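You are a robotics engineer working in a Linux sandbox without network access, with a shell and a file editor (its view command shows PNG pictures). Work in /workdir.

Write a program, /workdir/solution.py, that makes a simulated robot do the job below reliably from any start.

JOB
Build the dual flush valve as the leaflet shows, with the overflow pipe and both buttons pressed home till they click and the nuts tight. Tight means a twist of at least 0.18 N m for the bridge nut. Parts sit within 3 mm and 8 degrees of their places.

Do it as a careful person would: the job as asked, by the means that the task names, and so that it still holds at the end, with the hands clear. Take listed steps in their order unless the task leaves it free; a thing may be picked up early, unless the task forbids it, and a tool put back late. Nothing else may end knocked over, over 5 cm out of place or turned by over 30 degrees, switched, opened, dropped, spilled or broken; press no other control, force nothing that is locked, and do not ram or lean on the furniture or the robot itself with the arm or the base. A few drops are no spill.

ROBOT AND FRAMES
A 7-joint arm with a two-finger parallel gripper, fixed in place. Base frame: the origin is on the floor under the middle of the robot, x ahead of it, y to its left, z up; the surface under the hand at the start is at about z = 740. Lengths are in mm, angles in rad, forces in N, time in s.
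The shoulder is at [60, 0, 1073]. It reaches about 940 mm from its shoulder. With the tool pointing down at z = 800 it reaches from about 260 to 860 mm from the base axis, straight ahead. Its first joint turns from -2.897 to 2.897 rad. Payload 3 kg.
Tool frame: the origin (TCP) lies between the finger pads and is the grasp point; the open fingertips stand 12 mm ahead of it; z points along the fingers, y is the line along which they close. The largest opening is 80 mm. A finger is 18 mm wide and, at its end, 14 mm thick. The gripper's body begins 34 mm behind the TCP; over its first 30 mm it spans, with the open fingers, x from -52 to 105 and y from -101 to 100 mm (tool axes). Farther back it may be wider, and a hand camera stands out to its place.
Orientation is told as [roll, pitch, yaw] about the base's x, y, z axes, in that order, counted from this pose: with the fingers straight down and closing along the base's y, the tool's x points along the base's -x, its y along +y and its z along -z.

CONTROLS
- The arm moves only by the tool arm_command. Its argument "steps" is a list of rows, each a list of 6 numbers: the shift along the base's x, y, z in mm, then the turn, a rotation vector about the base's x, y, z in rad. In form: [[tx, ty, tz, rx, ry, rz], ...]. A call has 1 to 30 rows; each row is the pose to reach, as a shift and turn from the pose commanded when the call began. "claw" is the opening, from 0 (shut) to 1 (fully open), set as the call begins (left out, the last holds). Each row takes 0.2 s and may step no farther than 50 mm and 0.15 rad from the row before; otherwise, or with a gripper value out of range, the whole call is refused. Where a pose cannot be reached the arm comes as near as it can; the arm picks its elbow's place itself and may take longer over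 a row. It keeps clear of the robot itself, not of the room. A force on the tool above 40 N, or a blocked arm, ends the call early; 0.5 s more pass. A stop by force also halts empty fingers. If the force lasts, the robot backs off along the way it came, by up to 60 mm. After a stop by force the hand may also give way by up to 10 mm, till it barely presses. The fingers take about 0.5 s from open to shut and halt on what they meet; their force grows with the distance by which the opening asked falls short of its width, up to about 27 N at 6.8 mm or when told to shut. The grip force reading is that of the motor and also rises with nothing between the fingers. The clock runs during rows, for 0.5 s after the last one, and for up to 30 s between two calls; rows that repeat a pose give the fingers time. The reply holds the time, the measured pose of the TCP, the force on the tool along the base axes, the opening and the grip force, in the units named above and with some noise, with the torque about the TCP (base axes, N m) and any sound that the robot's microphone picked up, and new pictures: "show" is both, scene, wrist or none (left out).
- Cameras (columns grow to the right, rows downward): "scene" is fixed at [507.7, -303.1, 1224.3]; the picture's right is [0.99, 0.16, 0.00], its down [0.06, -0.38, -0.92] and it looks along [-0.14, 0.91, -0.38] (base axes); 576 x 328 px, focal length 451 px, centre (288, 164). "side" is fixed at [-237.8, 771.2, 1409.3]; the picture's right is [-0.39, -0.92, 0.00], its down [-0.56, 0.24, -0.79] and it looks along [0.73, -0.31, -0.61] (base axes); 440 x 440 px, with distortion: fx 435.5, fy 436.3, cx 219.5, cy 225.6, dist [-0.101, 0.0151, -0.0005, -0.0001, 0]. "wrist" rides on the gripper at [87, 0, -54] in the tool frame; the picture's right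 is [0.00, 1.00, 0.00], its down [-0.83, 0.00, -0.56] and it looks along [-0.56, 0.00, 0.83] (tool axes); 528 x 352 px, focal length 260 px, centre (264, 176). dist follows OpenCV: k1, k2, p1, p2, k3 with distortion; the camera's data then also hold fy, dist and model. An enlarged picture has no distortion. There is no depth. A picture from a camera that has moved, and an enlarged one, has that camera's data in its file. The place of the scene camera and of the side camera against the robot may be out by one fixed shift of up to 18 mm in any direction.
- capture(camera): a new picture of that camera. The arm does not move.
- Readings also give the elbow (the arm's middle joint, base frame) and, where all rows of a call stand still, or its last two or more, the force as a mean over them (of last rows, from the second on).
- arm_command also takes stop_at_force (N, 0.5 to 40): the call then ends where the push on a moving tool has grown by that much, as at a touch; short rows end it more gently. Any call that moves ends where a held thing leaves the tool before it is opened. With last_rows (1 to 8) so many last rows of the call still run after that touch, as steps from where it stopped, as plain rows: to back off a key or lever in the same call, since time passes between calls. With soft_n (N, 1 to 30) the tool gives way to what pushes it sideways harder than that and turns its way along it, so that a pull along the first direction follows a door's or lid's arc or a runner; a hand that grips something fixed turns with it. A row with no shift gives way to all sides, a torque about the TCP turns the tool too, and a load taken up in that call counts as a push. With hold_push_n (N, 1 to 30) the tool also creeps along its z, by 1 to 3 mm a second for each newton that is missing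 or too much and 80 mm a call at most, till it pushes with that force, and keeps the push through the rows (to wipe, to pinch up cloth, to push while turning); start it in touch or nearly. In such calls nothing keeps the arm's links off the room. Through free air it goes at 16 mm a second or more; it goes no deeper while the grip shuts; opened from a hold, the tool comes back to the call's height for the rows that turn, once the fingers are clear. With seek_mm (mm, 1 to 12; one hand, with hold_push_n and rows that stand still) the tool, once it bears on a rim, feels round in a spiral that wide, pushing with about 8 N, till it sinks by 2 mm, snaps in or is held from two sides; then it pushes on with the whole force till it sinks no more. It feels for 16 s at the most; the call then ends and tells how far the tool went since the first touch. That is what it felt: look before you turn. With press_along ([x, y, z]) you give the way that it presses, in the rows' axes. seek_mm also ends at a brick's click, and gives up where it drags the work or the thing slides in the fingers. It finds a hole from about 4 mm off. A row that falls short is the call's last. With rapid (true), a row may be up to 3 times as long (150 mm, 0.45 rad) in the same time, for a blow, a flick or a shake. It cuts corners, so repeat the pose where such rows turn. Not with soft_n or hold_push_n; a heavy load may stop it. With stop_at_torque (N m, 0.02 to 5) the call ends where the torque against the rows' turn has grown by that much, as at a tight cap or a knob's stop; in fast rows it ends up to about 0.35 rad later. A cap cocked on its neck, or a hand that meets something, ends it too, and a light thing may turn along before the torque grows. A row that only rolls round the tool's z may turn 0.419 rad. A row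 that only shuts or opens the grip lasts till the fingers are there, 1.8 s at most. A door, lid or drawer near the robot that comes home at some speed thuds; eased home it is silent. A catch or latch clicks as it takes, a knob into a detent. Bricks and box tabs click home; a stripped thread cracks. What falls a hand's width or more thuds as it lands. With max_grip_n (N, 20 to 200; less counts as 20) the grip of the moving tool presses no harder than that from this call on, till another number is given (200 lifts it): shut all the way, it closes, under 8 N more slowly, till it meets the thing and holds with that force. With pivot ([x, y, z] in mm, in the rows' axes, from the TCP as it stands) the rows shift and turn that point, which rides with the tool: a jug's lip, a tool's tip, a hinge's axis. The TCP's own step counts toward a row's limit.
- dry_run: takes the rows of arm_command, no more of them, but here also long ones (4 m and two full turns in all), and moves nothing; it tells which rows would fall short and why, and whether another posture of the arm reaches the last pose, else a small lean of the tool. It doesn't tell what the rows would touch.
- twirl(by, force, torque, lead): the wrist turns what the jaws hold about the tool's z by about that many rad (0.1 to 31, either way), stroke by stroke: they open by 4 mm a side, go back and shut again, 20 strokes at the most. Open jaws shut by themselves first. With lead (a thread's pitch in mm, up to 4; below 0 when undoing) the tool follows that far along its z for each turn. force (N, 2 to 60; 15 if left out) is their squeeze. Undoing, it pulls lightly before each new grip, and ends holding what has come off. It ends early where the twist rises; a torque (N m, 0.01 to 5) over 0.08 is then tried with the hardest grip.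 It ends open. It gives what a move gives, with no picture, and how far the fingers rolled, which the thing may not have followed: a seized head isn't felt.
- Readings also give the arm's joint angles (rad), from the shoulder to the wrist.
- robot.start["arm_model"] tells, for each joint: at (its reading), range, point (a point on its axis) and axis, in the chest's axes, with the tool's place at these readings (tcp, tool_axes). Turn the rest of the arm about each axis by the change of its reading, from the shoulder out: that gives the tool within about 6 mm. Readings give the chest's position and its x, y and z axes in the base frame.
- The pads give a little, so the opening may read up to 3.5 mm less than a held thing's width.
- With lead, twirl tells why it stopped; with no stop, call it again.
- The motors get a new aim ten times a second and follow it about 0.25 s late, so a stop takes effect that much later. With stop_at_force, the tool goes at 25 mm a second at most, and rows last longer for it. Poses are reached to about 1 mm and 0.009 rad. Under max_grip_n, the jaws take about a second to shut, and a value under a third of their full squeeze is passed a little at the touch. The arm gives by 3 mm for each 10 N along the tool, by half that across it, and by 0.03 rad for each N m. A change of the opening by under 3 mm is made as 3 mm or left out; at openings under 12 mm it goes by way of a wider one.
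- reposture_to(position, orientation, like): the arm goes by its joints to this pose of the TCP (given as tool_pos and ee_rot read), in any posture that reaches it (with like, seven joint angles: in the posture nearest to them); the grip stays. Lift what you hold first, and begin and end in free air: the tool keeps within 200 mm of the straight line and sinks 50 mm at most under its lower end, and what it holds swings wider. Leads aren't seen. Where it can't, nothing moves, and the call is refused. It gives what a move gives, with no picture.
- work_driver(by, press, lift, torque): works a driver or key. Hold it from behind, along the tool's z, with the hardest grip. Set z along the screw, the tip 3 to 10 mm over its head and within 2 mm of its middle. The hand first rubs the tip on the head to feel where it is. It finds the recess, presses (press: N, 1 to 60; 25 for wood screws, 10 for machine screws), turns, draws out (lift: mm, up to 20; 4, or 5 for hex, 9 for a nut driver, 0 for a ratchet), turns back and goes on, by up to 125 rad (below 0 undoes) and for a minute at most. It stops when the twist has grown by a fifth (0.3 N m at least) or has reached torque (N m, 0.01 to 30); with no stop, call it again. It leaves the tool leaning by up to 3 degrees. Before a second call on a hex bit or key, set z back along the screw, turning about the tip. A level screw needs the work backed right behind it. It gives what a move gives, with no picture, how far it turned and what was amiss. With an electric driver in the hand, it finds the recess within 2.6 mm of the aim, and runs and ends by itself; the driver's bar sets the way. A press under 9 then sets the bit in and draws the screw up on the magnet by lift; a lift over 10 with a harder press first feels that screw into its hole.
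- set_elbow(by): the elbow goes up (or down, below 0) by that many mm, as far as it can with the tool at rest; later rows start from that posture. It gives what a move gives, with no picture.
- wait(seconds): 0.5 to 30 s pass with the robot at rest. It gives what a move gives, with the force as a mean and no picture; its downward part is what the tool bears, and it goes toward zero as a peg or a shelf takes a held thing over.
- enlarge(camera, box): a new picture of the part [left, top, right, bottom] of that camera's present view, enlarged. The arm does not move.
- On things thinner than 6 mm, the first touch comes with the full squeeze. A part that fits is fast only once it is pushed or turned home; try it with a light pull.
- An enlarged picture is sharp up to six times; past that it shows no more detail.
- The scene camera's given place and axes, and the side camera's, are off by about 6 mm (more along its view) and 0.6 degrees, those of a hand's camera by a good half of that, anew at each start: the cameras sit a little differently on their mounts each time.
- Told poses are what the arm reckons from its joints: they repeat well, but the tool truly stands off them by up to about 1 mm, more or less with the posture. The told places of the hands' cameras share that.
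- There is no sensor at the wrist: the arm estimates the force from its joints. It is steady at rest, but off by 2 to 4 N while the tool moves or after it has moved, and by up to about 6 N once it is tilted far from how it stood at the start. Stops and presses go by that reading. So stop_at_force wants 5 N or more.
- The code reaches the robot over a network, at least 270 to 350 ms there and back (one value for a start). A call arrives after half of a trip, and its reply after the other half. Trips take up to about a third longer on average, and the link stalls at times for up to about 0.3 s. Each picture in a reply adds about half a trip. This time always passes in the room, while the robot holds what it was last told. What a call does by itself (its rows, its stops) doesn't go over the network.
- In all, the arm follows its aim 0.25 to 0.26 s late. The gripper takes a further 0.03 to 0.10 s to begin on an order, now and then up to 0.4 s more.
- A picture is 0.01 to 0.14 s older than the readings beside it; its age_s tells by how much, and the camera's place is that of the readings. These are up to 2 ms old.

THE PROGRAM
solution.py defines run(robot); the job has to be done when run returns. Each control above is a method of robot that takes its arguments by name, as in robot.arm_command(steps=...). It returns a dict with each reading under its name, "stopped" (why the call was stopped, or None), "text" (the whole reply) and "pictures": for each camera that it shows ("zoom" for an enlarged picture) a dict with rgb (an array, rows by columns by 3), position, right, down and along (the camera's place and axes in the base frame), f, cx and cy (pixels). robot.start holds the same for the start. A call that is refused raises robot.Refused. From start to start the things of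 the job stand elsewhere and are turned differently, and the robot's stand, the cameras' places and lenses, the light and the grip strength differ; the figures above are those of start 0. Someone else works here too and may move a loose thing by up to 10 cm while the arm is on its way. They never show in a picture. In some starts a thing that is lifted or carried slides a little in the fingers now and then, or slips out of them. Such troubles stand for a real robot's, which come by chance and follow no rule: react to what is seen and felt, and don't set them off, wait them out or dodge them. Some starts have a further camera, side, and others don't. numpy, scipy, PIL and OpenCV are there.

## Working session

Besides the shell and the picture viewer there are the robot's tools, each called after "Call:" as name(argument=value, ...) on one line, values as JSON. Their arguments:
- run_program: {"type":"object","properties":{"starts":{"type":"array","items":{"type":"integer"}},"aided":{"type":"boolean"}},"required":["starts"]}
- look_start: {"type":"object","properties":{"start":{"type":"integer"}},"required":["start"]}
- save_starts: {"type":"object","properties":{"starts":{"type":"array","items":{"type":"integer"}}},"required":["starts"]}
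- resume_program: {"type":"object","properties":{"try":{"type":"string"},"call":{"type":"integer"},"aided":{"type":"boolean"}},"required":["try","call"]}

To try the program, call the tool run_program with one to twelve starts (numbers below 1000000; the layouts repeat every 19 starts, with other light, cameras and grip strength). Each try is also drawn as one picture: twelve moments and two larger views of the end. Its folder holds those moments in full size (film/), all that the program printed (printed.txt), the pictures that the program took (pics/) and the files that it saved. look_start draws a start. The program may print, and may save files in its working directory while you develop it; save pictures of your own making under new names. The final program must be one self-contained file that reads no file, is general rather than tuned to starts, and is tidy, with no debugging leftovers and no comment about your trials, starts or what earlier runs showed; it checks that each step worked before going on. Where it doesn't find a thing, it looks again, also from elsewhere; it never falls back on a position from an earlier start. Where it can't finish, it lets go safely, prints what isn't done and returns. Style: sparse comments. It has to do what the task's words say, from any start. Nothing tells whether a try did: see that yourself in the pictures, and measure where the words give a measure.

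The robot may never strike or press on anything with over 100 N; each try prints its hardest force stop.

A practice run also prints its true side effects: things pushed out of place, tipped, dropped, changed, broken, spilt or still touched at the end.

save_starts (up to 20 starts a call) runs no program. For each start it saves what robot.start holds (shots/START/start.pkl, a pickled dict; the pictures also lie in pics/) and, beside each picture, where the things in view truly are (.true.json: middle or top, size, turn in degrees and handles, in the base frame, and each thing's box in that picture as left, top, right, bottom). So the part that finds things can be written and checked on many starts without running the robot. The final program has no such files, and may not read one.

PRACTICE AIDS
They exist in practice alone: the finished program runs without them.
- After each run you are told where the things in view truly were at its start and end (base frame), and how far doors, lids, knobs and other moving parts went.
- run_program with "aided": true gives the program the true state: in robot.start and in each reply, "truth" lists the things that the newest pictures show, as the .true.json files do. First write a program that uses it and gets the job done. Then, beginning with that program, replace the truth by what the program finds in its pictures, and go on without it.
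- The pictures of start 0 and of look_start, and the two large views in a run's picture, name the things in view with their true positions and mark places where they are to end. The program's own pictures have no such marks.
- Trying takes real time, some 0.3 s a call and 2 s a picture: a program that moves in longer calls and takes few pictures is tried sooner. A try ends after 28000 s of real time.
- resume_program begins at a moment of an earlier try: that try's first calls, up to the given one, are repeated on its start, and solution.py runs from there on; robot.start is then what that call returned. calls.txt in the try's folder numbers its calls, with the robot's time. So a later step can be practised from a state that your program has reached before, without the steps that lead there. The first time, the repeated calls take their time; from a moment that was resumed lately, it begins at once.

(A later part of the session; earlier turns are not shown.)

```bash
cd /workdir/dev; cat p5_plan.py
```

```text
# ---------------------------------------------------------------- planning

HAND = [Box((-25, 25), (-102, 102), (-64, -34)), Box((-32, 32), (-102, 102), (-100, -64)),
        Box((-53, -25), (-20, 20), (-88, -35)), Box((68, 106), (-15, 15), (-78, -35)),
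        Box((25, 76), (-9, 9), (-96, -56)), Box((-46, 46), (-46, 46), (-230, -100)),
        Box((-36, 36), (-102, 102), (-170, -100))]
HAND_SKIN = np.vstack([box.skin(14) for box in HAND[:4]])
PALM, ARM_RADIUS = 34.0, 62.0
# Room left for whatever stands beside the board.
KEEP_OUT = np.vstack([Box((side * x, side * 480), (-210, 150), (z - 1, z)).skin(12)
                      for side in (1, -1) for x, z in ((348, 42), (392, 72))])
FIXTURE = np.vstack([BLOCK.skin(4), PEG.skin(4)])
STAND_SKIN = np.vstack([piece.skin(4) for piece in WHOLE_STAND.pieces])
LEAFLET_SKIN = LEAFLET.pieces[0].skin(8)
STANDOFF, LIFT, HOVER, ABOVE_PARTS = 50.0, 30.0, 22.0, 120.0
DIRECT, REGRASP, ONE_REGRASP, TWO_REGRASPS = 0, 50, 85, 185
SPOTS = np.array([(x, y, 0.0) for x in range(-280, 281, 20) for y in range(-150, 51, 20)])


@cache
def finger_skin(width):
    return np.vstack([box.skin(4) for box in fingers(width)[::3]] + [box.corners for box in fingers(width)])


@cache
def hand_bounds(width):
    boxes = fingers(width)[:3] + HAND
    return np.array([[box.lo, box.hi] for box in boxes], np.float32).transpose(1, 2, 0)[..., None]


def height(P):
    return float((P[:, 2] - floor(P)).min())


def nearest(P, point):
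    """The level distance of the nearest of the points."""
    return np.hypot(*(P - point)[:, :2].T).min(initial=np.inf)


class Room:
    """What the hand must keep clear of."""

    def __init__(self, shoulder, *clouds):
        self.shoulder, self.points = shoulder, np.vstack(clouds)
        self.columns = np.ascontiguousarray(self.points.T, np.float32)
        self.known_holds = {}

    def gap(self, tool, width, load=None, most=12.0):
        """The least distance of the hand and of what it holds from the room, up to most."""
        P = tool.R.T.astype(np.float32) @ (self.columns - tool.p[:, None].astype(np.float32))
        gap = most
        if load is not None:
            close = np.abs(P - load.centre[:, None].astype(np.float32)).max(0) < load.shape.reach + most
            gap = load.distance(P[:, close].T).min(initial=gap)
        x, y, z = P[0], np.abs(P[1], out=P[1]), P[2]
        body = (z < most - PALM) & (y < 102 + most) & ((abs(x) < 53 + most) | (abs(x - 53) < 53 + most) & (y < 30))
        P = P[:, body | (z < 12 + most) & (abs(x) < 11 + most) & (y < width / 2 + 26 + most)]
        lo, hi = hand_bounds(round(width))
        d = np.maximum(lo - P[:, None], P[:, None] - hi)
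        return float((np.sqrt((np.maximum(d, 0) ** 2).sum(0)) + np.minimum(d.max(0), 0)).min(initial=gap))

    def arm_gap(self, tool):
        _, _, wrist, forearm = posture(tool, self.shoulder)
        # The forearm holds the wrist from one side.
        fork = wrist + 75 * unit(np.cross(forearm, tool.axis))
        balls = np.float32([tool.p - HAND_LENGTH * tool.axis, wrist, (wrist + fork) / 2, fork, fork - 80 * forearm])
        return min(((self.columns - p[:, None]) ** 2).sum(0).min() for p in balls) ** 0.5 - ARM_RADIUS

    def cost(self, poses, width, least=1.8, enough=np.inf):
        """How tight and how awkward these poses are; the reckoning ends early at enough."""
        cost = strain(poses[0], self.shoulder) + 0.5 * angle(poses[0].axis, -Z) / DEG
        gap = min(8.0, height(poses[0].out(HAND_SKIN)) - 0.5)

        def total():
            return cost + 90 / max(gap, least) + barrier(least - gap)

        for pose in poses:
            if total() >= enough:
                return total()
            gap = self.gap(pose, width, most=gap)
        far = strain(poses[-1], self.shoulder)
        return total() + (far if far > RULED_OUT else 0) + barrier(-self.arm_gap(poses[0]) / 3)

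    def admits(self, part, held):
        """Whether the part can go to its place as it is held, with room to spare."""
        if not may_fit(part, held):
            return False
        key = part, *np.round(held.axis * 25), *np.round(held.p / 3)
        if key not in self.known_holds:
            self.known_holds[key] = next(fittings(self, part, held, 2.5), None) is not None
        return self.known_holds[key]

    def headroom(self, pose, width, load=None, heights=range(30, 200, 6)):
        """The least gap on the way straight up."""
        return min(self.gap(pose.moved(Z * z), width, load, 8) for z in heights)

    def backed_out(self, pose, width, load=None):
        """The pose, drawn aside from under anything that overhangs the hand or its load."""
        feet = [pose]
        if self.headroom(pose, width, load) > 5:
            return pose
        for way in bearing(pose.axis) + np.arange(0, 360, 30) * DEG:
            steps = (pose.moved(shift * heading(way)) for shift in range(8, 97, 8))
            feet += takewhile(lambda foot: self.headroom(foot, width, load, (0, 10, 20)) > 2, steps)
        return max(feet, key=lambda foot: self.headroom(foot, width, load) - norm(foot.p - pose.p) / 12)

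    def lets_through(self, grasp):
        """Whether the hand can come down to the grasp and rise from it."""
        ends = grasp.before, grasp.tool.moved(LIFT * Z)
        return all(self.headroom(self.backed_out(pose, grasp.width), grasp.width) > 2 for pose in ends)

    def route(self, start, goal, width, load=None):
        """The corners of the lowest free way up, across and down, or None."""
        feet = [self.backed_out(pose, width, load) for pose in (start, goal)]
        for lift in range(0, 300, 15):
            z = max(start.p[2], goal.p[2]) + lift
            a, b = (pose.moved(Z * (z - pose.p[2])) for pose in feet)
            way = course(a, b, self.shoulder, 14, 0.1)
            margin = 14 if lift else max(6, min(self.gap(pose, width, load, 15) for pose in (start, goal)) - 1)
            if all(self.gap(pose, width, load, margin) >= margin and height(pose.out(HAND_SKIN)) > 20
                   and self.arm_gap(pose) > 10 for pose in way[::5] + way):
                return [feet[0], a, b, feet[1], goal]
        return None


@dataclass
class Grasp:
    tool: Pose
    girth: float
    width: float
    direct: bool
    cost: float

    @property
    def before(self):
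        return self.tool.moved(-STANDOFF * self.tool.axis)


# A hold is told by: spin about the part's axis, pitch against it, skew, height on the part,
# shift across and between the pads, and the spare opening. A pitch of None takes the part by its ends.
HOLD_PLAY = vec(4 * DEG, 3 * DEG, 3 * DEG, 2, 1.2, 0.7, 1)


def holds(part, pose):
    low, high = part.band
    spins = np.arange(0, 360, 10) * DEG + bearing(pose.R[2]) if part.shape.round else (0, np.pi)
    heights = [part.grip - 1.5, *np.arange(max((low + high) / 2, high - 24), low + 2, -max(8, (high - low) / 4))]
    for size in range(0, 181, 5):
        for pitch, z, spin in product({size, -size}, heights if size else [part.grip - 3], spins):
            yield False, vec(spin, pitch * DEG, 0, z, 0, 0, 14)
    if part.shape is ROD:
        for spin, pitch in product(spins, (0, np.pi)):
            yield True, vec(spin, pitch, 0, part.shape.middle[2], 0, 0, 14)


def judge(room, part, pose, by_ends, hold, enough, most):
    """The grasp for that hold, with the cost of taking it and of what is then left to do."""
    spin, pitch, skew, z, across, between, spare = hold
    R = pose.R @ turn(Z * spin) @ DOWNWARD @ turn(Y * pitch if not by_ends else X * np.pi / 2 * np.cos(pitch))
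    R = R @ turn(Z * skew)
    roll, girth = abs(R[2, 1]), part.shape.hi[2] if by_ends else part.girth
    if R[2, 2] > -0.6 or roll > 0.42 or abs(skew) > 9 * DEG or not 5 <= spare <= 14:
        return None
    centre = pose.out(part.shape.middle if by_ends else Z * z)
    width = girth + round(spare)
    tool = Pose(centre + R @ vec(across, between, -3), R)
    cost = 20 * roll + 2 * abs(skew) / DEG + 3 * abs(between) + abs(across) + 0.1 * max(0, part.grip - z)
    fits = may_fit(part, tool.inverse() * pose)
    cost += 1.2 * angle(tool.axis, -pose.axis) / DEG if fits and part.shape is not ROD else 0
    left = DIRECT if fits else REGRASP
    if left > most or cost + left + 16 + 0.5 * angle(tool.axis, -Z) / DEG >= enough:
        return None
    tool = tool.moved(Z * max(0.0, 1.9 - min(height(tool.out(finger_skin(w))) for w in (width, girth))))
    left = effort(room, part, tool.inverse() * pose, girth)
    if left > most:
        return None
    line = centre + grid(2, 1, R[:, 0], R[:, 2])[::3] if by_ends else pose.out(np.outer(np.arange(*part.band) + 0.5, Z))
    x, _, z = tool.into(line).T
    covered = ((abs(x) < 7) & (z > -5) & (z < 10.5)).sum()
    own = Room(room.shoulder, pose.out(part.shape.points)).gap(tool, width, most=6)
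    cost += left + 60 / np.clip(covered, 1, 12) + 12 / max(own, 1)
    cost += barrier((2 if part.shape is SEAL else 5) - covered) + barrier(1.2 - own)
    way = [tool.moved(d) for d in (0 * Z, 15 * Z, 35 * Z, -20 * tool.axis, -STANDOFF * tool.axis)]
    return Grasp(tool, girth, width, left == DIRECT, cost + room.cost(way, width, enough=enough - cost))


def best_grasp(room, part, pose, most, patient):
    """The best grasp of the part with no more than that effort left after it, or None."""
    found = []
    for by_ends, hold in holds(part, pose):
        best = found[0][0].cost if found else np.inf
        grasp = judge(room, part, pose, by_ends, hold, best if best < EASY else np.inf, most)
        if grasp is not None:
            found = sorted(found + [(grasp, by_ends, hold)], key=lambda f: f[0].cost)[:12]
    chance = np.random.default_rng(0)

    def improved(grasp, by_ends, hold, steps):
        for size in np.linspace(1.5, 0.2, steps):
            trial = hold + size * HOLD_PLAY * chance.normal(size=7) * (chance.random(7) < 0.5)
            trial[0] = trial[0] if part.shape.round else hold[0]
            trial[6] = min(trial[6], 14) if grasp.cost < RULED_OUT else chance.uniform(5, 14)
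            better = judge(room, part, pose, by_ends, trial, grasp.cost, most)
            if better is not None and better.cost < grasp.cost:
                grasp, hold = better, trial
        return grasp, by_ends, hold

    for steps, enough in ((150, EASY), (1000, RULED_OUT))[:1 + patient]:
        if found and found[0][0].cost >= enough:
            found = sorted((improved(*f, steps) for f in found), key=lambda f: f[0].cost)
    return next((grasp for grasp, *_ in found if grasp.cost < RULED_OUT and room.lets_through(grasp)), None)


def plan(room, part, pose):
    """The best grasp of the part, or None. Those that leave less to do are sought first."""
    grasps = []
    for patient, most in product((False, True), (DIRECT, ONE_REGRASP, TWO_REGRASPS)):
        if all(grasp.cost > most and not patient for grasp in grasps):
            grasps += filter(None, [best_grasp(room, part, pose, most, patient)])
    return min(grasps, key=lambda grasp: grasp.cost, default=None)


def squared(part, held, girth):
    """The part's pose in the tool's frame once the pads have turned it square and centred it."""
    if part.shape.round:
        normal = unit(Y - held.axis[1] * held.axis) if girth == part.girth else held.axis
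    else:
        normal = held.R[:, 1]
    held = held.turned(swing(normal * np.sign(normal[1]), Y), 0 * Z)
    return held.moved(-Y * held.out(part.shape.middle)[1])


def may_fit(part, held, slack=0.0):
    """Whether the part is held straight enough for its place; held is its pose in the tool's frame."""
    return angle(held.axis, -Z) < slack + DEG * {ROD: 52, PIPE: 11, BRIDGE: 11}.get(part.shape, 16)


def fittings(room, part, held, least):
    """Ever better poses in which to let the part go at its place."""
    best = RULED_OUT
    for spin in np.arange(0, 360, 6 if part.shape.round else 180) * DEG:
        tool = part.place * at(0, 0, 0, spin) * held.inverse()
        if not part.seat.p[:2].any():
            # The stem stays clear of the palm. Collars drop the rest of the way; the tube drives the seal home.
            tip = tool.into(VALVE.pose.out(Z * part.tip))[2] - 11 * np.sin(angle(tool.axis, -Z))
            tool = tool.moved(Z * max(0, (16 if part.shape is SEAL else 4) - PALM - tip) / -tool.axis[2])
        rise = part.tip + HOVER - (tool * held).p[2]
        cost = room.cost([tool.moved(Z * z) for z in np.linspace(0, rise, 5)], part.girth + 8, least, best)
        if cost < best:
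            best = cost
            yield tool


def fitting(room, part, held):
    """The best pose in which to let the part go at its place, or None."""
    return [None, *fittings(room, part, held, 1.2)][-1] if may_fit(part, held, 4 * DEG) else None


def from_above(room, point, width):
    """The best pose with the fingers straight down at the point."""
    poses = [Pose(point, hand_attitude(yaw)) for yaw in np.arange(0, 360, 10) * DEG]
    return min(poses, key=lambda pose: room.cost([pose.moved(Z * z) for z in (0, 20, 40)], width, 1.2))


def release(part, held, girth, lying, leeway=1.0):
    """How to hold the tool over level ground so that the part, let go, comes to rest upright or lying.
    Returns the tool's pose and a cost for what the part has left to turn and fall, or None."""
    radius, length = part.shape.hi[1:]
    slack = {NUT: 24, TUBE: 13, PIPE: 6, ROD: 1}.get(part.shape, 32) * DEG
    slack = leeway * (min(20 * DEG, 0.7 * np.arctan2(length / 2, radius)) if lying else slack)
    most_drop = 15 * leeway if lying and length < 16 else 0
    axis = DOWNWARD @ held.axis
    fault = swing(axis, unit(level(axis)) if lying else Z)
    ways = []
    for left in np.arange(max(0, norm(fault) - 48 * DEG), min(slack, norm(fault)) + 1e-6, 3 * DEG):
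        R = turn(fault - unit(fault) * left) @ DOWNWARD
        load = Body(part.shape, Pose(0 * Z, R) * held)
        tool = Pose(-Z * load.points[:, 2].min() - level(load.centre), R)
        clearance = min(tool.out(finger_skin(girth + 8))[:, 2].min(), tool.out(HAND_SKIN)[:, 2].min() - 3)
        if clearance > 4 - 3 * leeway:
            return tool, left / DEG
        if 3 - clearance < most_drop:
            ways.append((tool.moved(Z * (3 - clearance)), left / DEG + 2 * (3 - clearance)))
    return min(ways, key=lambda way: way[1], default=None)


def effort(room, part, held, girth):
    """What is still to do with the part held so, in the units of Room.cost."""
    if room.admits(part, held):
        return DIRECT
    upright = part.shape is not ROD and release(part, held, girth, False)
    if upright:
        return REGRASP + upright[1]
    lying = part.shape.round and part.shape is not SEAL and release(part, held, girth, True)
    if lying:
        return ONE_REGRASP if part.shape is ROD else TWO_REGRASPS - 50 + lying[1]
    return np.inf


def open_spots(room, radius):
    """Places on the board with the most room round them, in easy reach."""
    things = room.points[room.points[:, 2] > 2]
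    free = np.array([nearest(things, spot) for spot in SPOTS])
    merit = np.minimum(free, 110) - 0.3 * abs(np.hypot(*(SPOTS - room.shoulder)[:, :2].T) - 590)
    spots = []
    for k in np.argsort(-merit):
        if free[k] > radius + 15 and all(norm(SPOTS[k] - spot) > 70 for spot in spots):
            spots.append(SPOTS[k])
    return spots[:6]


def setting_down(room, part, held, girth, aside=False):
    """The tool's pose for setting the part down so that it can be taken better, and where it will rest."""
    for lying in (False, True) if part.shape is not ROD or aside else (True,):
        way = release(part, held, girth, lying) or release(part, held, girth, lying, 1.25)
        if way is None:
            continue
        poses = [at(*spot, yaw) * way[0] for spot in open_spots(room, part.shape.reach)
                 for yaw in np.arange(0, 360, 30) * DEG]
        costs = [room.cost([pose, pose.moved(Z * 40)], girth + 8, 1.0) + 0.2 * k for k, pose in enumerate(poses)]
        best, found = (np.inf, None), 0
        for k in np.argsort(costs)[:20]:
            if costs[k] > RULED_OUT or found > 3 * lying:
                break
            load = poses[k] * held
            # A lying tube is propped up by its flange.
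            axis = unit(level(load.axis)) - 0.13 * Z * (part.shape is TUBE) if lying else Z
            R = turn(swing(load.axis, axis)) @ load.R
            rest = centred(part.shape, resting(part.shape, R, load.out(part.shape.middle)[None])[0], R).pose
            grasp = best_grasp(room, part, rest, ONE_REGRASP if lying and part.shape is not ROD else DIRECT, False)
            if grasp is not None:
                found += 1
                best = min(best, (grasp.cost + costs[k], (poses[k], rest)), key=lambda option: option[0])
        if found:
            return best[1]
    return None


# A stroke of the shut fingertips pushes a part from the side or drags it by its top.
# It is told by its bearing and length, its offset from the part's middle, and the hand's attitude.
STROKE_LIMITS = vec(-np.pi, 20, -0.4, -np.pi, 0, -np.pi), vec(np.pi, 130, 0.4, np.pi, 62 * DEG, np.pi)
STROKE_PLAY = vec(8 * DEG, 8, 0.1, 6 * DEG, 4 * DEG, 10 * DEG)


def crowding(room, point):
    """The cost of a part's lying at the point."""
    z = room.points[:, 2]
    low, tall = (nearest(room.points[z > level_z], point) for level_z in (floor(point) + 2, 45))
    return max(0, 70 - low) + 2 * max(0, 80 - tall) + 2 * max(0, nearest(SPOTS, point) - 15)


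def pushing(room, body, R, d, offset, steps):
    """The tool's poses for a push, and a cost that rules it out if the fingers can't get behind the body."""
    own, tips = Room(room.shoulder, body.points), finger_skin(0)
    tool = Pose(body.centre + offset * np.cross(Z, d) - 8 * R[:, 2], R)
    for back in np.arange(8, body.shape.reach + 30, 4):
        start = tool.moved(-back * d)
        if own.gap(start.moved(Z * (2 - height(start.out(tips)))), 0, most=3) >= 3:
            break
    start = start.moved(Z * (2 - min(height(start.out(tips) + step) for step in steps)))
    gap = min(own.gap(start.moved(-s * start.axis), 0) for s in (0, 8, 20, STANDOFF))
    poses = [start] + [start.moved(step + 4 * d) for step in steps[1:]]
    return poses, barrier(own.gap(start.moved(10 * d), 0) + 2) + barrier(2 - gap)


def dragging(body, R, d, offset, steps):
    """The tool's poses for a drag, and a cost that rules it out if the ground isn't level.
    What stands on its edge is dragged crosswise, so that it falls flat."""
    tips = finger_skin(0) @ R.T
    toe = tips[tips[:, 2] < tips[:, 2].min() + 1].mean(0)
    top = level(body.centre + 0.3 * offset * d) + Z * body.points[:, 2].max()
    askew = norm(level(body.pose.axis)) - abs(d @ body.pose.axis)
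    return [Pose(top - toe + step, R) for step in steps], 40 + 500 * askew + barrier(np.ptp(floor(top + steps)))


def judge_stroke(room, body, drag, stroke, enough):
    """The cost of that stroke, and the tool's poses along it."""
    way, length, offset, *attitude = stroke
    d, R, reach = heading(way), hand_attitude(*attitude), body.shape.reach
    steps = np.outer(np.linspace(0, length, int(length / 12) + 2), d)
    end = body.centre + steps[-1]
    cost = crowding(room, end) + 30 * abs(offset) + (0 if drag else 20 * abs(np.sin(2 * (way - attitude[0]))))
    cost += barrier(10 * abs(R[2, 1]) - 4.2) + barrier(nearest(SPOTS, end) - max(nearest(SPOTS, body.centre), 30))
    if cost >= enough:
        return np.inf, None
    things = room.points[(room.points[:, 2] > 2) & (np.abs(room.points - body.centre).max(1) < reach + length)]
    gaps = [body.distance(things - step).min(initial=1) for step in steps]
    cost += barrier(gaps[0] - min(gaps) - 1)
    if cost >= enough:
        return np.inf, None
    poses, more = (dragging(body, R, d, offset * reach, steps) if drag else
                   pushing(room, body, R, d, offset * reach, steps))
    in_and_out = [pose.moved(-s * pose.axis) for pose in (poses[0], poses[-1]) for s in (20, STANDOFF)]
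    return cost + more + room.cost(poses + in_and_out, 0, 1.5, enough - cost - more), poses


def best_stroke(room, body, drag):
    """The cost of the best stroke that brings the body toward the open, and the tool's poses along it."""
    chance, found = np.random.default_rng(0), []
    for stroke in chance.uniform(*STROKE_LIMITS, (3000, 6)):
        cost, poses = judge_stroke(room, body, drag, stroke, found[-1][0] if len(found) == 10 else np.inf)
        found = sorted(found + [(cost, poses, stroke)], key=lambda f: f[0])[:10]
    for size, k in product(np.linspace(1.5, 0.2, 200), range(10)):
        stroke = found[k][2] + size * STROKE_PLAY * chance.normal(size=6) * (chance.random(6) < 0.5)
        stroke[[1, 2, 4]] = stroke.clip(*STROKE_LIMITS)[[1, 2, 4]]
        found[k] = min(found[k], (*judge_stroke(room, body, drag, stroke, found[k][0]), stroke), key=lambda f: f[0])
    return min(found, key=lambda f: f[0])[:2]
```

```bash
cd /workdir/dev; cat p4_arm.py; cat drv.py; cat dbg.py
```

```text
# ---------------------------------------------------------------- the arm

DOWNWARD = np.diag([-1.0, 1, -1])
LENS = vec(87, 0, -54)
LENS_AXES = np.array([[0, 1, 0], [-0.8274, 0, -0.5617], [-0.5617, 0, 0.8274]])
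UPPER_ARM, FOREARM, WRIST_OFFSET, HAND_LENGTH = 326.6, 392.8, 88.0, 207.0
SHOULDER_KINK, ELBOW_KINK = 0.2554, 0.2116
EASY, RULED_OUT = 55.0, 1000.0
YIELD, MOST_PUSH = 0.28, 36.0


def bearing(v):
    return float(np.arctan2(v[1], v[0]))


def hand_attitude(yaw, lean=0.0, towards=0.0):
    """Fingers down and turned by yaw, then leant so that they point a little towards that bearing."""
    return turn(lean * heading(towards - np.pi / 2)) @ turn(Z * yaw) @ DOWNWARD


def posture(tool, shoulder):
    """The joint angles with the elbow straight up, the wrist's distance and place, and the forearm's direction."""
    z = tool.axis
    d = tool.p - HAND_LENGTH * z - shoulder
    forearm = unit(unit(level(d)) - 0.6 * Z)
    for _ in range(8):
        across = unit(forearm - (forearm @ z) * z)
        wrist = d - WRIST_OFFSET * across
        out, stretch = unit(level(wrist)), norm(wrist)
        span, rise = min(max(stretch, 150), UPPER_ARM + FOREARM - 0.5), np.arcsin(wrist[2] / stretch)
        slope = rise - np.arccos((FOREARM ** 2 + span ** 2 - UPPER_ARM ** 2) / (2 * FOREARM * span)) - ELBOW_KINK
        last, forearm = forearm, np.cos(slope) * out + np.sin(slope) * Z
        if last @ forearm > 0.99999:
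            break
    upper = rise + np.arccos((UPPER_ARM ** 2 + span ** 2 - FOREARM ** 2) / (2 * UPPER_ARM * span))
    side, bend = np.cross(Z, out), np.cross(forearm, z)
    q2 = np.pi / 2 - upper - SHOULDER_KINK
    q7 = np.arctan2(across @ tool.R[:, 1], -across @ tool.R[:, 0])
    q = vec(bearing(out), q2, 0, np.pi / 2 - slope - q2, np.arctan2(np.cross(side, bend) @ forearm, side @ bend),
            angle(forearm, z), q7 - 2 * np.pi * (q7 > 2.36))
    return q, stretch, shoulder + wrist, forearm


def barrier(excess):
    """A cost that rules a thing out once the excess is above 0, yet shows the way back."""
    return RULED_OUT + 30 * excess if excess > 0 else 0.0


def strain(tool, shoulder):
    """How awkward the pose is for the arm."""
    q, stretch, _, _ = posture(tool, shoulder)
    lens_radius = norm(level(tool.out(LENS) - shoulder))
    wrist = min(max(0.15 - q[5], abs(q[4]) - 1.2), max(0.35 - q[5], abs(q[4]) - 1.9))
    excess = max((stretch - 712) / 3, (310 - lens_radius) / 5, 20 * max(q[3] - 2.85, wrist, abs(q[6] + 0.8) - 2.7))
    return (2 * abs(q[6] + 0.5) + 5 * abs(q[4]) + 30 * max(0, 0.4 - q[5]) + 0.1 * max(0, 380 - lens_radius)
            + 0.3 * max(0, stretch - 680) + 10 * max(0, stretch - 705) + barrier(excess))


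def course(a, b, shoulder, stride=45.0, twist=0.13):
    """Poses from a to b, round the shoulder and within the range of the last joint."""
    def coordinates(pose):
        tilt, d = swing(-Z, pose.axis), pose.p - shoulder
        yaw = bearing((turn(-tilt) @ pose.R @ DOWNWARD)[:, 0])
        return np.r_[norm(level(d)), bearing(d), d[2], tilt, (yaw - bearing(d) + 2.36) % (2 * np.pi)]

    start, change = coordinates(a), coordinates(b) - coordinates(a)
    length = norm(change[:3] * [1, start[0] + max(0, change[0]), 1])
    n = int(np.ceil(max(length / stride, (norm(change[3:6]) + abs(change[6] + change[1])) / twist, 1)))
    poses = []
    for c in start + change * np.arange(1, n + 1)[:, None] / n:
        R = turn(c[3:6]) @ turn(Z * (c[6] + c[1] - 2.36)) @ DOWNWARD
        poses.append(Pose(shoulder + c[0] * heading(c[1]) + c[2] * Z, R))
    return poses


class Arm:
    """The robot in a frame of our choice. aim is the pose last commanded, tool the pose measured."""

    def __init__(self, robot):
        self.robot, self.frame, self.mount = robot, at(0, 0, 0), np.zeros(6)
        self.shoulder = vec(*robot.start["chest position"]) + robot.start["arm_model"]["point"][0]
        self.white = np.full(3, np.nan)
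        self.clicks, self.shut = 0, False
        self.note(robot.start)

    def work_in(self, frame):
        back = frame.inverse()
        self.frame = self.frame * frame
        self.shoulder, self.aim, self.tool = back.out(self.shoulder), back * self.aim, back * self.tool

    def note(self, reply, aim=None):
        self.reply, self.width = reply, reply["width"]
        R = Rotation.from_euler("xyz", reply["ee_rot"]).as_matrix() @ DOWNWARD
        self.tool = self.frame.inverse() * Pose(vec(*reply["tool_pos"]), R)
        self.force = vec(*reply["contact_force"]) @ self.frame.R
        self.clicks += any(sound in str(reply.get("heard")) for sound in ("snap", "click"))
        self.aim = self.tool
        if aim is not None and not reply.get("stopped"):
            shift, twist = self.tool.p - aim.p, turn_of(self.tool.R @ aim.R.T)
            if norm(self.force) > 5:
                self.aim = aim
            elif norm(shift) < 2 and norm(twist) < 0.02:
                self.aim = aim.turned(0.4 * twist, aim.p).moved(0.4 * shift)
        return reply

    def rows(self, poses):
        return [list(self.frame.R @ (pose.p - self.aim.p)) + list(self.frame.R @ turn_of(pose.R @ self.aim.R.T))
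                for pose in poses]

    def move(self, goal, stride=45.0, twist=0.13, **options):
        """Returns why the move was stopped, or None."""
        poses = course(self.aim, goal, self.shoulder, stride, twist)
        for k in range(0, len(poses), 30):
            leg = poses[k:k + 30]
            if self.note(self.robot.arm_command(steps=self.rows(leg), **options), leg[-1])["stopped"]:
                break
        return self.reply["stopped"]

    def creep(self, goal, force=12, stride=4.0):
        """A slow move that ends at a touch."""
        return self.move(goal, stride, 0.04, stop_at_force=force)

    def reach(self, goal):
        """A slow move that is put right if it ends off the mark."""
        for _ in range(3):
            if self.creep(goal) or norm(level(self.tool.p - goal.p)) < 0.4:
                break

    def push(self, goal, force, stride=3.0, till_click=False):
        """Goes down to the goal step by step, giving way sideways where it meets resistance.
        Returns whether it got there (or heard the click) with no more than that force."""
        line, rest, clicks = goal.p.copy(), self.force[2], self.clicks
        inward = unit(level(self.shoulder - goal.p))
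        for _ in range(60):
            lag = max(0.0, self.tool.p[2] - self.aim.p[2])
            if lag > 1.5:
                line[:2] = self.tool.p[:2]
            safe = max(0.6, YIELD * (MOST_PUSH - self.force[2] + rest))
            line[2] = self.aim.p[2] - min(stride, safe, self.tool.p[2] - goal.p[2] + 0.3)
            # Under an upward force the arm also yields outward.
            self.move(Pose(line + 0.25 * max(0.0, lag - 1) * inward, goal.R))
            if self.tool.p[2] < goal.p[2] + 0.6 or till_click and self.clicks > clicks:
                return True
            if self.reply["stopped"] or self.force[2] - rest > force:
                break
        return False

    def seek(self, force):
        """Feels round for the way in, and follows it down."""
        self.note(self.robot.arm_command(steps=[[0] * 6] * 3, hold_push_n=force, seek_mm=3,
                                         press_along=list(self.frame.R @ -Z)))

    def unload(self):
        if norm(self.tool.p - self.aim.p) > 1.5:
            self.move(self.tool)

    def grip(self, width):
        self.shut = width == 0
        self.note(self.robot.arm_command(steps=[[0] * 6] * 2, claw=min(width / 80, 1)), self.aim)

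    @property
    def twisted(self):
        """Whether the upper arm has rolled so far that the shoulder may flip over."""
        return abs(self.reply["joint angles"][2]) > 1

    def pause(self):
        self.note(self.robot.wait(seconds=1), self.aim)

    def twirl(self, by, torque):
        """Returns whether the twist rose to that torque."""
        self.shut = False
        reply = self.note(self.robot.twirl(by=by, force=15, torque=torque, lead=float(np.copysign(2, by))))
        return "rose to the torque" in str(reply["stopped"])

    def straighten(self, rise=0):
        """Brings the elbow back on top if it has wandered, and the tool up by that much; wants free air."""
        q = posture(self.tool.moved(rise * Z), self.shoulder)[0]
        q[0] += bearing(self.frame.R[:, 0])
        if rise or np.abs(q - self.reply["joint angles"]).max() > 0.5:
            with suppress(self.robot.Refused):
                self.note(self.robot.reposture_to(position=list(rise * Z + self.reply["tool_pos"]),
                                                  orientation=list(self.reply["ee_rot"]), like=list(q)))

    def view(self, picture):
        view = View(picture, self.frame, self.mount, [self.tool.out(box.corners) for box in fingers(self.width)])
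        view.white = self.white
        return view

    def enlarged(self, box):
        return self.robot.enlarge(camera="wrist", box=[int(edge) for edge in box])["pictures"]["zoom"]

    def look(self, point=None, radius=None):
        """The hand camera's whole view, or that of a ball round the point."""
        if point is None:
            return self.view(self.enlarged((0, 0, 528, 352)))
        q = turn(self.mount[3:]).T @ (LENS_AXES @ (self.tool.into(point) - LENS) - self.mount[:3])
        half = vec(3, 2) * np.clip(round(130 * radius / q[2]), 15, 88)
        middle = np.clip(np.round(260 * q[:2] / q[2]) + [264, 176], half, [528, 352] - half)
        view = self.view(self.enlarged(np.r_[middle - half, middle + half]))
        view.white = self.white * [1, 1, np.nan]
        return view

    def panorama(self):
        return self.view(stitched(self.enlarged((0, 0, 528, 352)), [self.enlarged(box) for box in TILES]))


def facing(point, R, distance):
    """The tool's pose with the point in the middle of the hand camera's view."""
    return Pose(point - R @ (LENS + distance * LENS_AXES[2]), R)
import sys; sys.path.insert(0,'/workdir/dev')
import dbg, lib
def run(robot):
    robot=dbg.Spy(robot); dbg.trace(robot); lib.run(robot)
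"""Development wrapper: logs calls and saves overlays."""
import lib, pickle, time, cv2, numpy as np
from lib import *
np.set_printoptions(precision=2, suppress=True, linewidth=200)
class Spy:
    def __init__(s, robot): s.r=robot; s.start=robot.start; s.Refused=robot.Refused; s.n=0; s.loud=False; s.truth={}; s.t=0; s.take(robot.start)
    def take(s,r):
        s.t=r.get('t',s.t)
        for t in r.get('truth') or []: s.truth[t['name']]=t
    def __getattr__(s,name):
        def call(**kw):
            r=getattr(s.r,name)(**kw); s.n+=1; s.take(r)
            if name not in ('enlarge','capture','dry_run','twirl') or r.get('heard'):
                known=('t','tool_pos','ee_rot','contact_force','ft_torque','width','finger_force','joint angles','elbow','joints allow a turn about the tool\'s z of','chest position','chest axes','stops so far')
                extra=[l for l in r['text'].split('\n') if l.split(':')[0] not in known]
                if s.loud or extra and not all(e.startswith(('mean force','fingers rolled','strokes')) for e in extra) or r.get('stopped'):
                    print('  #%d %s'%(s.n,name),[k for k in kw if k!='steps'],'F',r['contact_force'],'w',r['width'],[e[:200] if 'as much as was asked' not in e else e[:17] for e in extra])
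            return r
        return call
def overlay(view,bodies,name):
    im=cv2.resize(view.rgb[...,::-1].copy(),None,fx=1,fy=1)
    for b,col in zip(bodies,[(0,0,255),(0,255,0),(255,0,255),(0,255,255)]*9):
        for u,v in view.outline(b)[1]:
            if 0<=u<im.shape[1]-1 and 0<=v<im.shape[0]-1: im[int(round(v)),int(round(u))]=col
    cv2.imwrite(name,im)
def state(scene):
    a=scene.arm
    return dict(valve=(VALVE.pose.p,VALVE.pose.R),frame=(a.frame.p,a.frame.R),mount=a.mount.copy(),white=a.white,fixed=scene.fixed_points,leaf=(scene.fixed[2].pose.p,scene.fixed[2].pose.R),parts=[(None if p.pose is None else (p.pose.p,p.pose.R),p.fitted) for p in scene.parts],more=[(p.lift,p.locked,p.done) for p in scene.parts],surveys=scene.surveys)
def restore(scene,S):
    a=scene.arm; a.work_in(Pose(*S['frame'])); a.mount[:]=S['mount']; a.white=S['white']; VALVE.pose=Pose(*S['valve']) if 'valve' in S else ORIGIN; scene.fixed_points=S['fixed']; scene.fixed.append(Body(LEAFLET,Pose(*S['leaf'])))
    for p,(pose,f) in zip(scene.parts,S['parts']): p.pose=pose and Pose(*pose); p.fitted=p.done=f
    for p,m in zip(scene.parts,S.get('more',())): p.lift,p.locked,p.done=m
    scene.surveys=S.get('surveys',1)
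def show(scene):
    for p in scene.parts: print('  ',p.name,None if p.pose is None else (p.body.centre.round(1),round(angle(p.pose.axis,Z)/DEG)))

def resume(robot,path):
    """A Fitter in the state saved at path."""
    robot=Spy(robot); r=dict(robot.wait(seconds=0.5)); r['arm_model']={'point':[[60.,0,0]]}; robot.start=r
    f=Fitter(robot); restore(f.scene,pickle.load(open(path,'rb'))); robot.n+=int(path.split('state')[1][:-4]); return robot,f

def hooks(f):
    arm=f.arm; sc=f.scene; f.kept=[]
    def dbg(tag,view,part,seen,*a):
        print(tag,*[np.array(x) for x in a]); overlay(view,[seen],'%s%d_%d.png'%(tag,sc.parts.index(part),f.robot.n))
    def keep(tag,view,part,body):
        f.kept.append(dict(tag=tag,n=f.robot.n,k=sc.parts.index(part),view={k:v for k,v in view.__dict__.items() if k!='cache'},pose=(body.pose.p,body.pose.R),tool=(arm.tool.p,arm.tool.R),width=arm.width,valve=(VALVE.pose.p,VALVE.pose.R)))
    f.dbg=dbg; f.keep=keep
def thaw(d):
    v=View.__new__(View); v.__dict__.update(d); v.cache={}; return v

def trace(robot):
    """Logs the library's steps to log.txt; keeps views and states."""
    import builtins, os
    out=open('log.txt','w',buffering=1); t0=time.time(); L=dict(views=[],states={},marks=[])
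    def log(*a): builtins.print(*a,file=out)
    globals()['print']=log
    def both(*a): builtins.print(*a); log(*a)
    lib.print=both
    def wrap(owner,name,before=None,after=None):
        f=getattr(owner,name)
        def g(*a,**k):
            if before: before(*a,**k)
            r=f(*a,**k)
            if after: after(r,*a,**k)
            return r
        setattr(owner,name,g)
    def head(tag):
        def h(f,*a,**k):
            log('== %s %s #%d t%.0f real%.0f'%(tag,getattr(a[0],'name','') if a else '',robot.n,robot.t,time.time()-t0))
            sc=getattr(f,'scene',f)
            if len(sc.fixed)>2 and tag in('bring','secure','survey'): pickle.dump(state(sc),open('state%d.pkl'%robot.n,'wb'))
        return h
    for n in 'bring secure press tighten make_room set_down move_aside nudge'.split(): wrap(Fitter,n,head(n))
    wrap(Scene,'survey',head('survey'),lambda r,sc:log('  missing',[p.name for p in sc.parts if not p.fitted and p.pose is None],'tilted',[(p.name,round(angle(p.pose.axis,Z)/DEG)) for p in sc.parts if not p.fitted and p.pose and p.pose.axis[2]<.999]))
    wrap(Scene,'find_jig',None,lambda r,sc:log('jig',sc.arm.frame.p,sc.arm.mount))
    wrap(Scene,'look_again',None,lambda r,sc,p:log('  again',p.name,p.pose and (p.body.centre.round(1),round(angle(p.pose.axis,Z)/DEG))))
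    wrap(Fitter,'take',lambda f,p,g:log('  take lean%.0f pitch%.0f cost%.0f w%.0f'%(angle(g.tool.axis,-Z)/DEG,angle(g.tool.axis,-p.pose.axis)/DEG,g.cost,g.width),g.direct))
    wrap(lib,'in_hand',None,lambda r,v,t,b:log('  held %.2f'%r[0],(r[1].pose.p-b.pose.p)@t.R,(r[1].pose.axis-b.pose.axis)@t.R))
    wrap(Scene,'track_stand',None,lambda r,sc,v,s,w:log('  stand',np.round([agreement(x,Body(STAND,VALVE.pose),s)[0] for x in v],2),VALVE.pose.p[:2],'%.3f'%bearing(VALVE.pose.R[:,0])))
    wrap(lib,'on_guide',None,lambda r,v,p,s:log('  guide %.2f'%r[0],r[1].pose.p-p.place.p,'tilt %.0f'%(angle(r[1].pose.axis,Z)/DEG)))
    wrap(Arm,'push',None,lambda r,a,g,f,**k:log('  push',f,r,a.tool.p-g.p,a.force))
    wrap(lib,'best_stroke',None,lambda r,room,b,d:log('  stroke',d,round(r[0]),r[1] and (r[1][0].p,r[1][-1].p,r[1][0].axis)))
    def wander(r,sc,g,c,h):
        a=sc.arm; q=posture(a.tool,a.shoulder)[0]; q[0]+=bearing(a.frame.R[:,0]); j=np.array(a.reply['joint angles'])
        if abs(q-j).max()>.35: log('  wander #%d'%robot.n,j-q,'q2 %.2f'%j[1],a.tool.p.round(),'carry' if c else '')
    wrap(Scene,'follow',None,wander)
    wrap(Arm,'straighten',lambda a,*k:setattr(a,'n0',robot.n),lambda r,a,*k:robot.n>a.n0 and log('  straightened #%d'%robot.n,k,a.reply['joint angles'],a.tool.p.round()))
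    wrap(Arm,'seek',None,lambda r,a,f:log('  seek',a.tool.p))
    wrap(Arm,'twirl',None,lambda r,a,by,tq:log('  twirl',by,tq,r,a.tool.p,a.reply.get('fingers rolled'),a.reply.get('strokes'),'' if r else a.reply['stopped']))
    wrap(lib,'identify',None,lambda r,v,p,seed,*a:r[0]>.3 and log('    id',p.name,[x.n for x in v] if len(v)<5 else 'pan','%.2f'%r[0],r[1].centre.round(),round(angle(r[1].pose.axis,Z)/DEG)))
    def kept(v,a,pic):
        v.n=robot.n
        d={k:x for k,x in v.__dict__.items() if k not in('cache','rgb','free')}; d.update(n=robot.n,tool=(a.tool.p,a.tool.R),width=a.width,rgb=cv2.imencode('.png',v.rgb)[1],free=cv2.imencode('.png',v.free)[1]); pickle.dump(d,vf); vf.flush()
    vf=open('views.pkl','wb'); wrap(Arm,'view',None,kept)
def views_of(run):
    out={}
    with open(run+'/views.pkl','rb') as f:
        while True:
            try: d=pickle.load(f)
            except EOFError: return out
            d['rgb']=cv2.imdecode(d['rgb'],-1); d['free']=cv2.imdecode(d['free'],-1); out[d['n']]=thaw(d)
def marked(view,body,screens=(),k=3):
    """Crop with the edge points coloured by support."""
    P,uv,n,w=view.outline(body); limit=max(1.0,.4*view.scale(body.centre)); off,st=view.match(uv,n,int(limit+1.5)); good=np.minimum(2.5*st,1)*(abs(off)<limit)
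    g=view.rgb[...,::-1].astype(float); im=cv2.resize((g*140/g.mean()).clip(0,255).astype(np.uint8),None,fx=k,fy=k,interpolation=cv2.INTER_CUBIC)
    for (u,v),q,ww in zip((uv+.5)*k-.5,good,w): cv2.circle(im,(int(round(u)),int(round(v))),1,(0,int(255*q),int(255*(1-q))),-1)
    lo=((uv.min(0)-15)*k).clip(0).astype(int); hi=((uv.max(0)+15)*k).astype(int); return im[lo[1]:hi[1],lo[0]:hi[0]]
def side(ims,name='/workdir/v1.png'):
    h=max(i.shape[0] for i in ims); cv2.imwrite(name,np.hstack([cv2.copyMakeBorder(i,0,h-i.shape[0],0,4,0) for i in ims]))
```

```bash
cd /workdir/runs/037_start210; ls; ls pics | head -100; cat printed.txt; sed -n 270,345p calls.txt | cut -c1-200; cat pics/$(ls pics | grep json | tail -1)
```

```text
calls.txt
film
film.png
pics
printed.txt
solution.py
000_scene.json
000_scene.png
000_side.json
000_side.png
000_wrist.json
000_wrist.png
002_zoom.json
002_zoom.png
005_zoom.json
005_zoom.png
007_zoom.json
007_zoom.png
010_zoom.json
010_zoom.png
012_zoom.json
012_zoom.png
015_zoom.json
015_zoom.png
017_zoom.json
017_zoom.png
022_zoom.json
022_zoom.png
023_zoom.json
023_zoom.png
024_zoom.json
024_zoom.png
025_zoom.json
025_zoom.png
026_zoom.json
026_zoom.png
031_zoom.json
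031_zoom.png
032_zoom.json
032_zoom.png
033_zoom.json
033_zoom.png
034_zoom.json
034_zoom.png
035_zoom.json
035_zoom.png
041_zoom.json
041_zoom.png
042_zoom.json
042_zoom.png
043_zoom.json
043_zoom.png
045_zoom.json
045_zoom.png
046_zoom.json
046_zoom.png
050_zoom.json
050_zoom.png
051_zoom.json
051_zoom.png
052_zoom.json
052_zoom.png
053_zoom.json
053_zoom.png
054_zoom.json
054_zoom.png
059_zoom.json
059_zoom.png
060_zoom.json
060_zoom.png
061_zoom.json
061_zoom.png
062_zoom.json
062_zoom.png
063_zoom.json
063_zoom.png
068_zoom.json
068_zoom.png
069_zoom.json
069_zoom.png
070_zoom.json
070_zoom.png
071_zoom.json
071_zoom.png
072_zoom.json
072_zoom.png
077_zoom.json
077_zoom.png
082_zoom.json
082_zoom.png
086_zoom.json
086_zoom.png
088_zoom.json
088_zoom.png
092_zoom.json
092_zoom.png
094_zoom.json
094_zoom.png
099_zoom.json
099_zoom.png
102_zoom.json
102_zoom.png
106_zoom.json
106_zoom.png
110_zoom.json
110_zoom.png
Setback: the arm stopped on its way (stopped in row 6: the arm was blocked (arm near the robot's body)).
Setback: the arm stopped on its way (stopped in row 1: the arm was blocked (arm near the robot's body)).
Setback: the arm stopped on its way (stopped in row 1: the arm was blocked (arm near the robot's body)).
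Setback: the arm stopped on its way (stopped in row 1: the arm was blocked (arm near the robot's body)).
Setback: the arm stopped on its way (stopped in row 1: the arm was blocked (arm near the robot's body)).
Setback: the arm stopped on its way (stopped in row 1: the arm was blocked (arm near the robot's body)).
Setback: the arm stopped on its way (stopped in row 1: the arm was blocked (arm near the robot's body)).
Setback: the arm stopped on its way (stopped in row 1: the arm was blocked (arm near the robot's body)).
Stopped: the arm stopped on its way (stopped in row 1: the arm was blocked (arm near the robot's body)).
Not in place: ballast ring, large float, small float, overflow pipe, valve bridge, left bridge nut, right bridge nut, green push rod, blue push rod, small button, large button.
270 506.4 s arm_command
271 507.4 s arm_command
272 508.4 s arm_command
273 509.5 s arm_command
274 510.5 s arm_command
275 511.5 s arm_command
276 512.6 s arm_command
277 513.7 s arm_command
278 514.8 s arm_command
279 515.8 s arm_command
280 516.9 s arm_command
281 517.9 s arm_command
282 519.8 s wait
283 521.0 s arm_command
284 523.8 s arm_command
285 525.1 s arm_command
286 526.5 s arm_command
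287 526.9 s enlarge
288 527.4 s enlarge
289 530.6 s arm_command
290 531.6 s arm_command
291 532.7 s arm_command
292 533.0 s enlarge
293 533.5 s enlarge
294 537.7 s arm_command
295 539.0 s arm_command
296 539.4 s enlarge
297 542.4 s arm_command
298 543.5 s arm_command
299 543.8 s enlarge
300 575.5 s arm_command
301 578.1 s arm_command
302 579.3 s arm_command
303 583.1 s arm_command
304 587.3 s arm_command
305 588.9 s arm_command
306 590.4 s arm_command
307 591.8 s arm_command
308 593.3 s arm_command
309 596.8 s arm_command
310 600.5 s arm_command
311 601.7 s arm_command
312 603.1 s arm_command
313 603.5 s enlarge
314 606.5 s arm_command
315 606.9 s enlarge
316 638.3 s arm_command
317 641.2 s arm_command
318 642.3 s arm_command
319 646.2 s arm_command
320 647.2 s arm_command
321 651.4 s arm_command
322 653.0 s arm_command
323 654.5 s arm_command
324 655.9 s arm_command
325 657.3 s arm_command
326 660.8 s arm_command
327 664.5 s arm_command
328 665.6 s arm_command
329 667.0 s arm_command
330 668.0 s arm_command
331 669.0 s arm_command
332 669.3 s enlarge
333 672.4 s arm_command
334 673.4 s arm_command
335 673.7 s enlarge
336 679.8 s arm_command
337 685.3 s arm_command
338 686.5 s arm_command
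339 688.5 s arm_command
340 689.5 s arm_command
341 691.3 s wait
342 692.3 s arm_command
343 693.3 s arm_command
344 694.3 s arm_command
345 696.1 s wait
{"position": [11.0, 493.4, 954.9], "right": [-0.7835, 0.6214, -0.0016], "down": [0.5141, 0.6497, 0.5601], "along": [0.3491, 0.438, -0.8284], "f": 847.0, "cx": 280.3, "cy": 176.0, "age_s": 0.046}
```

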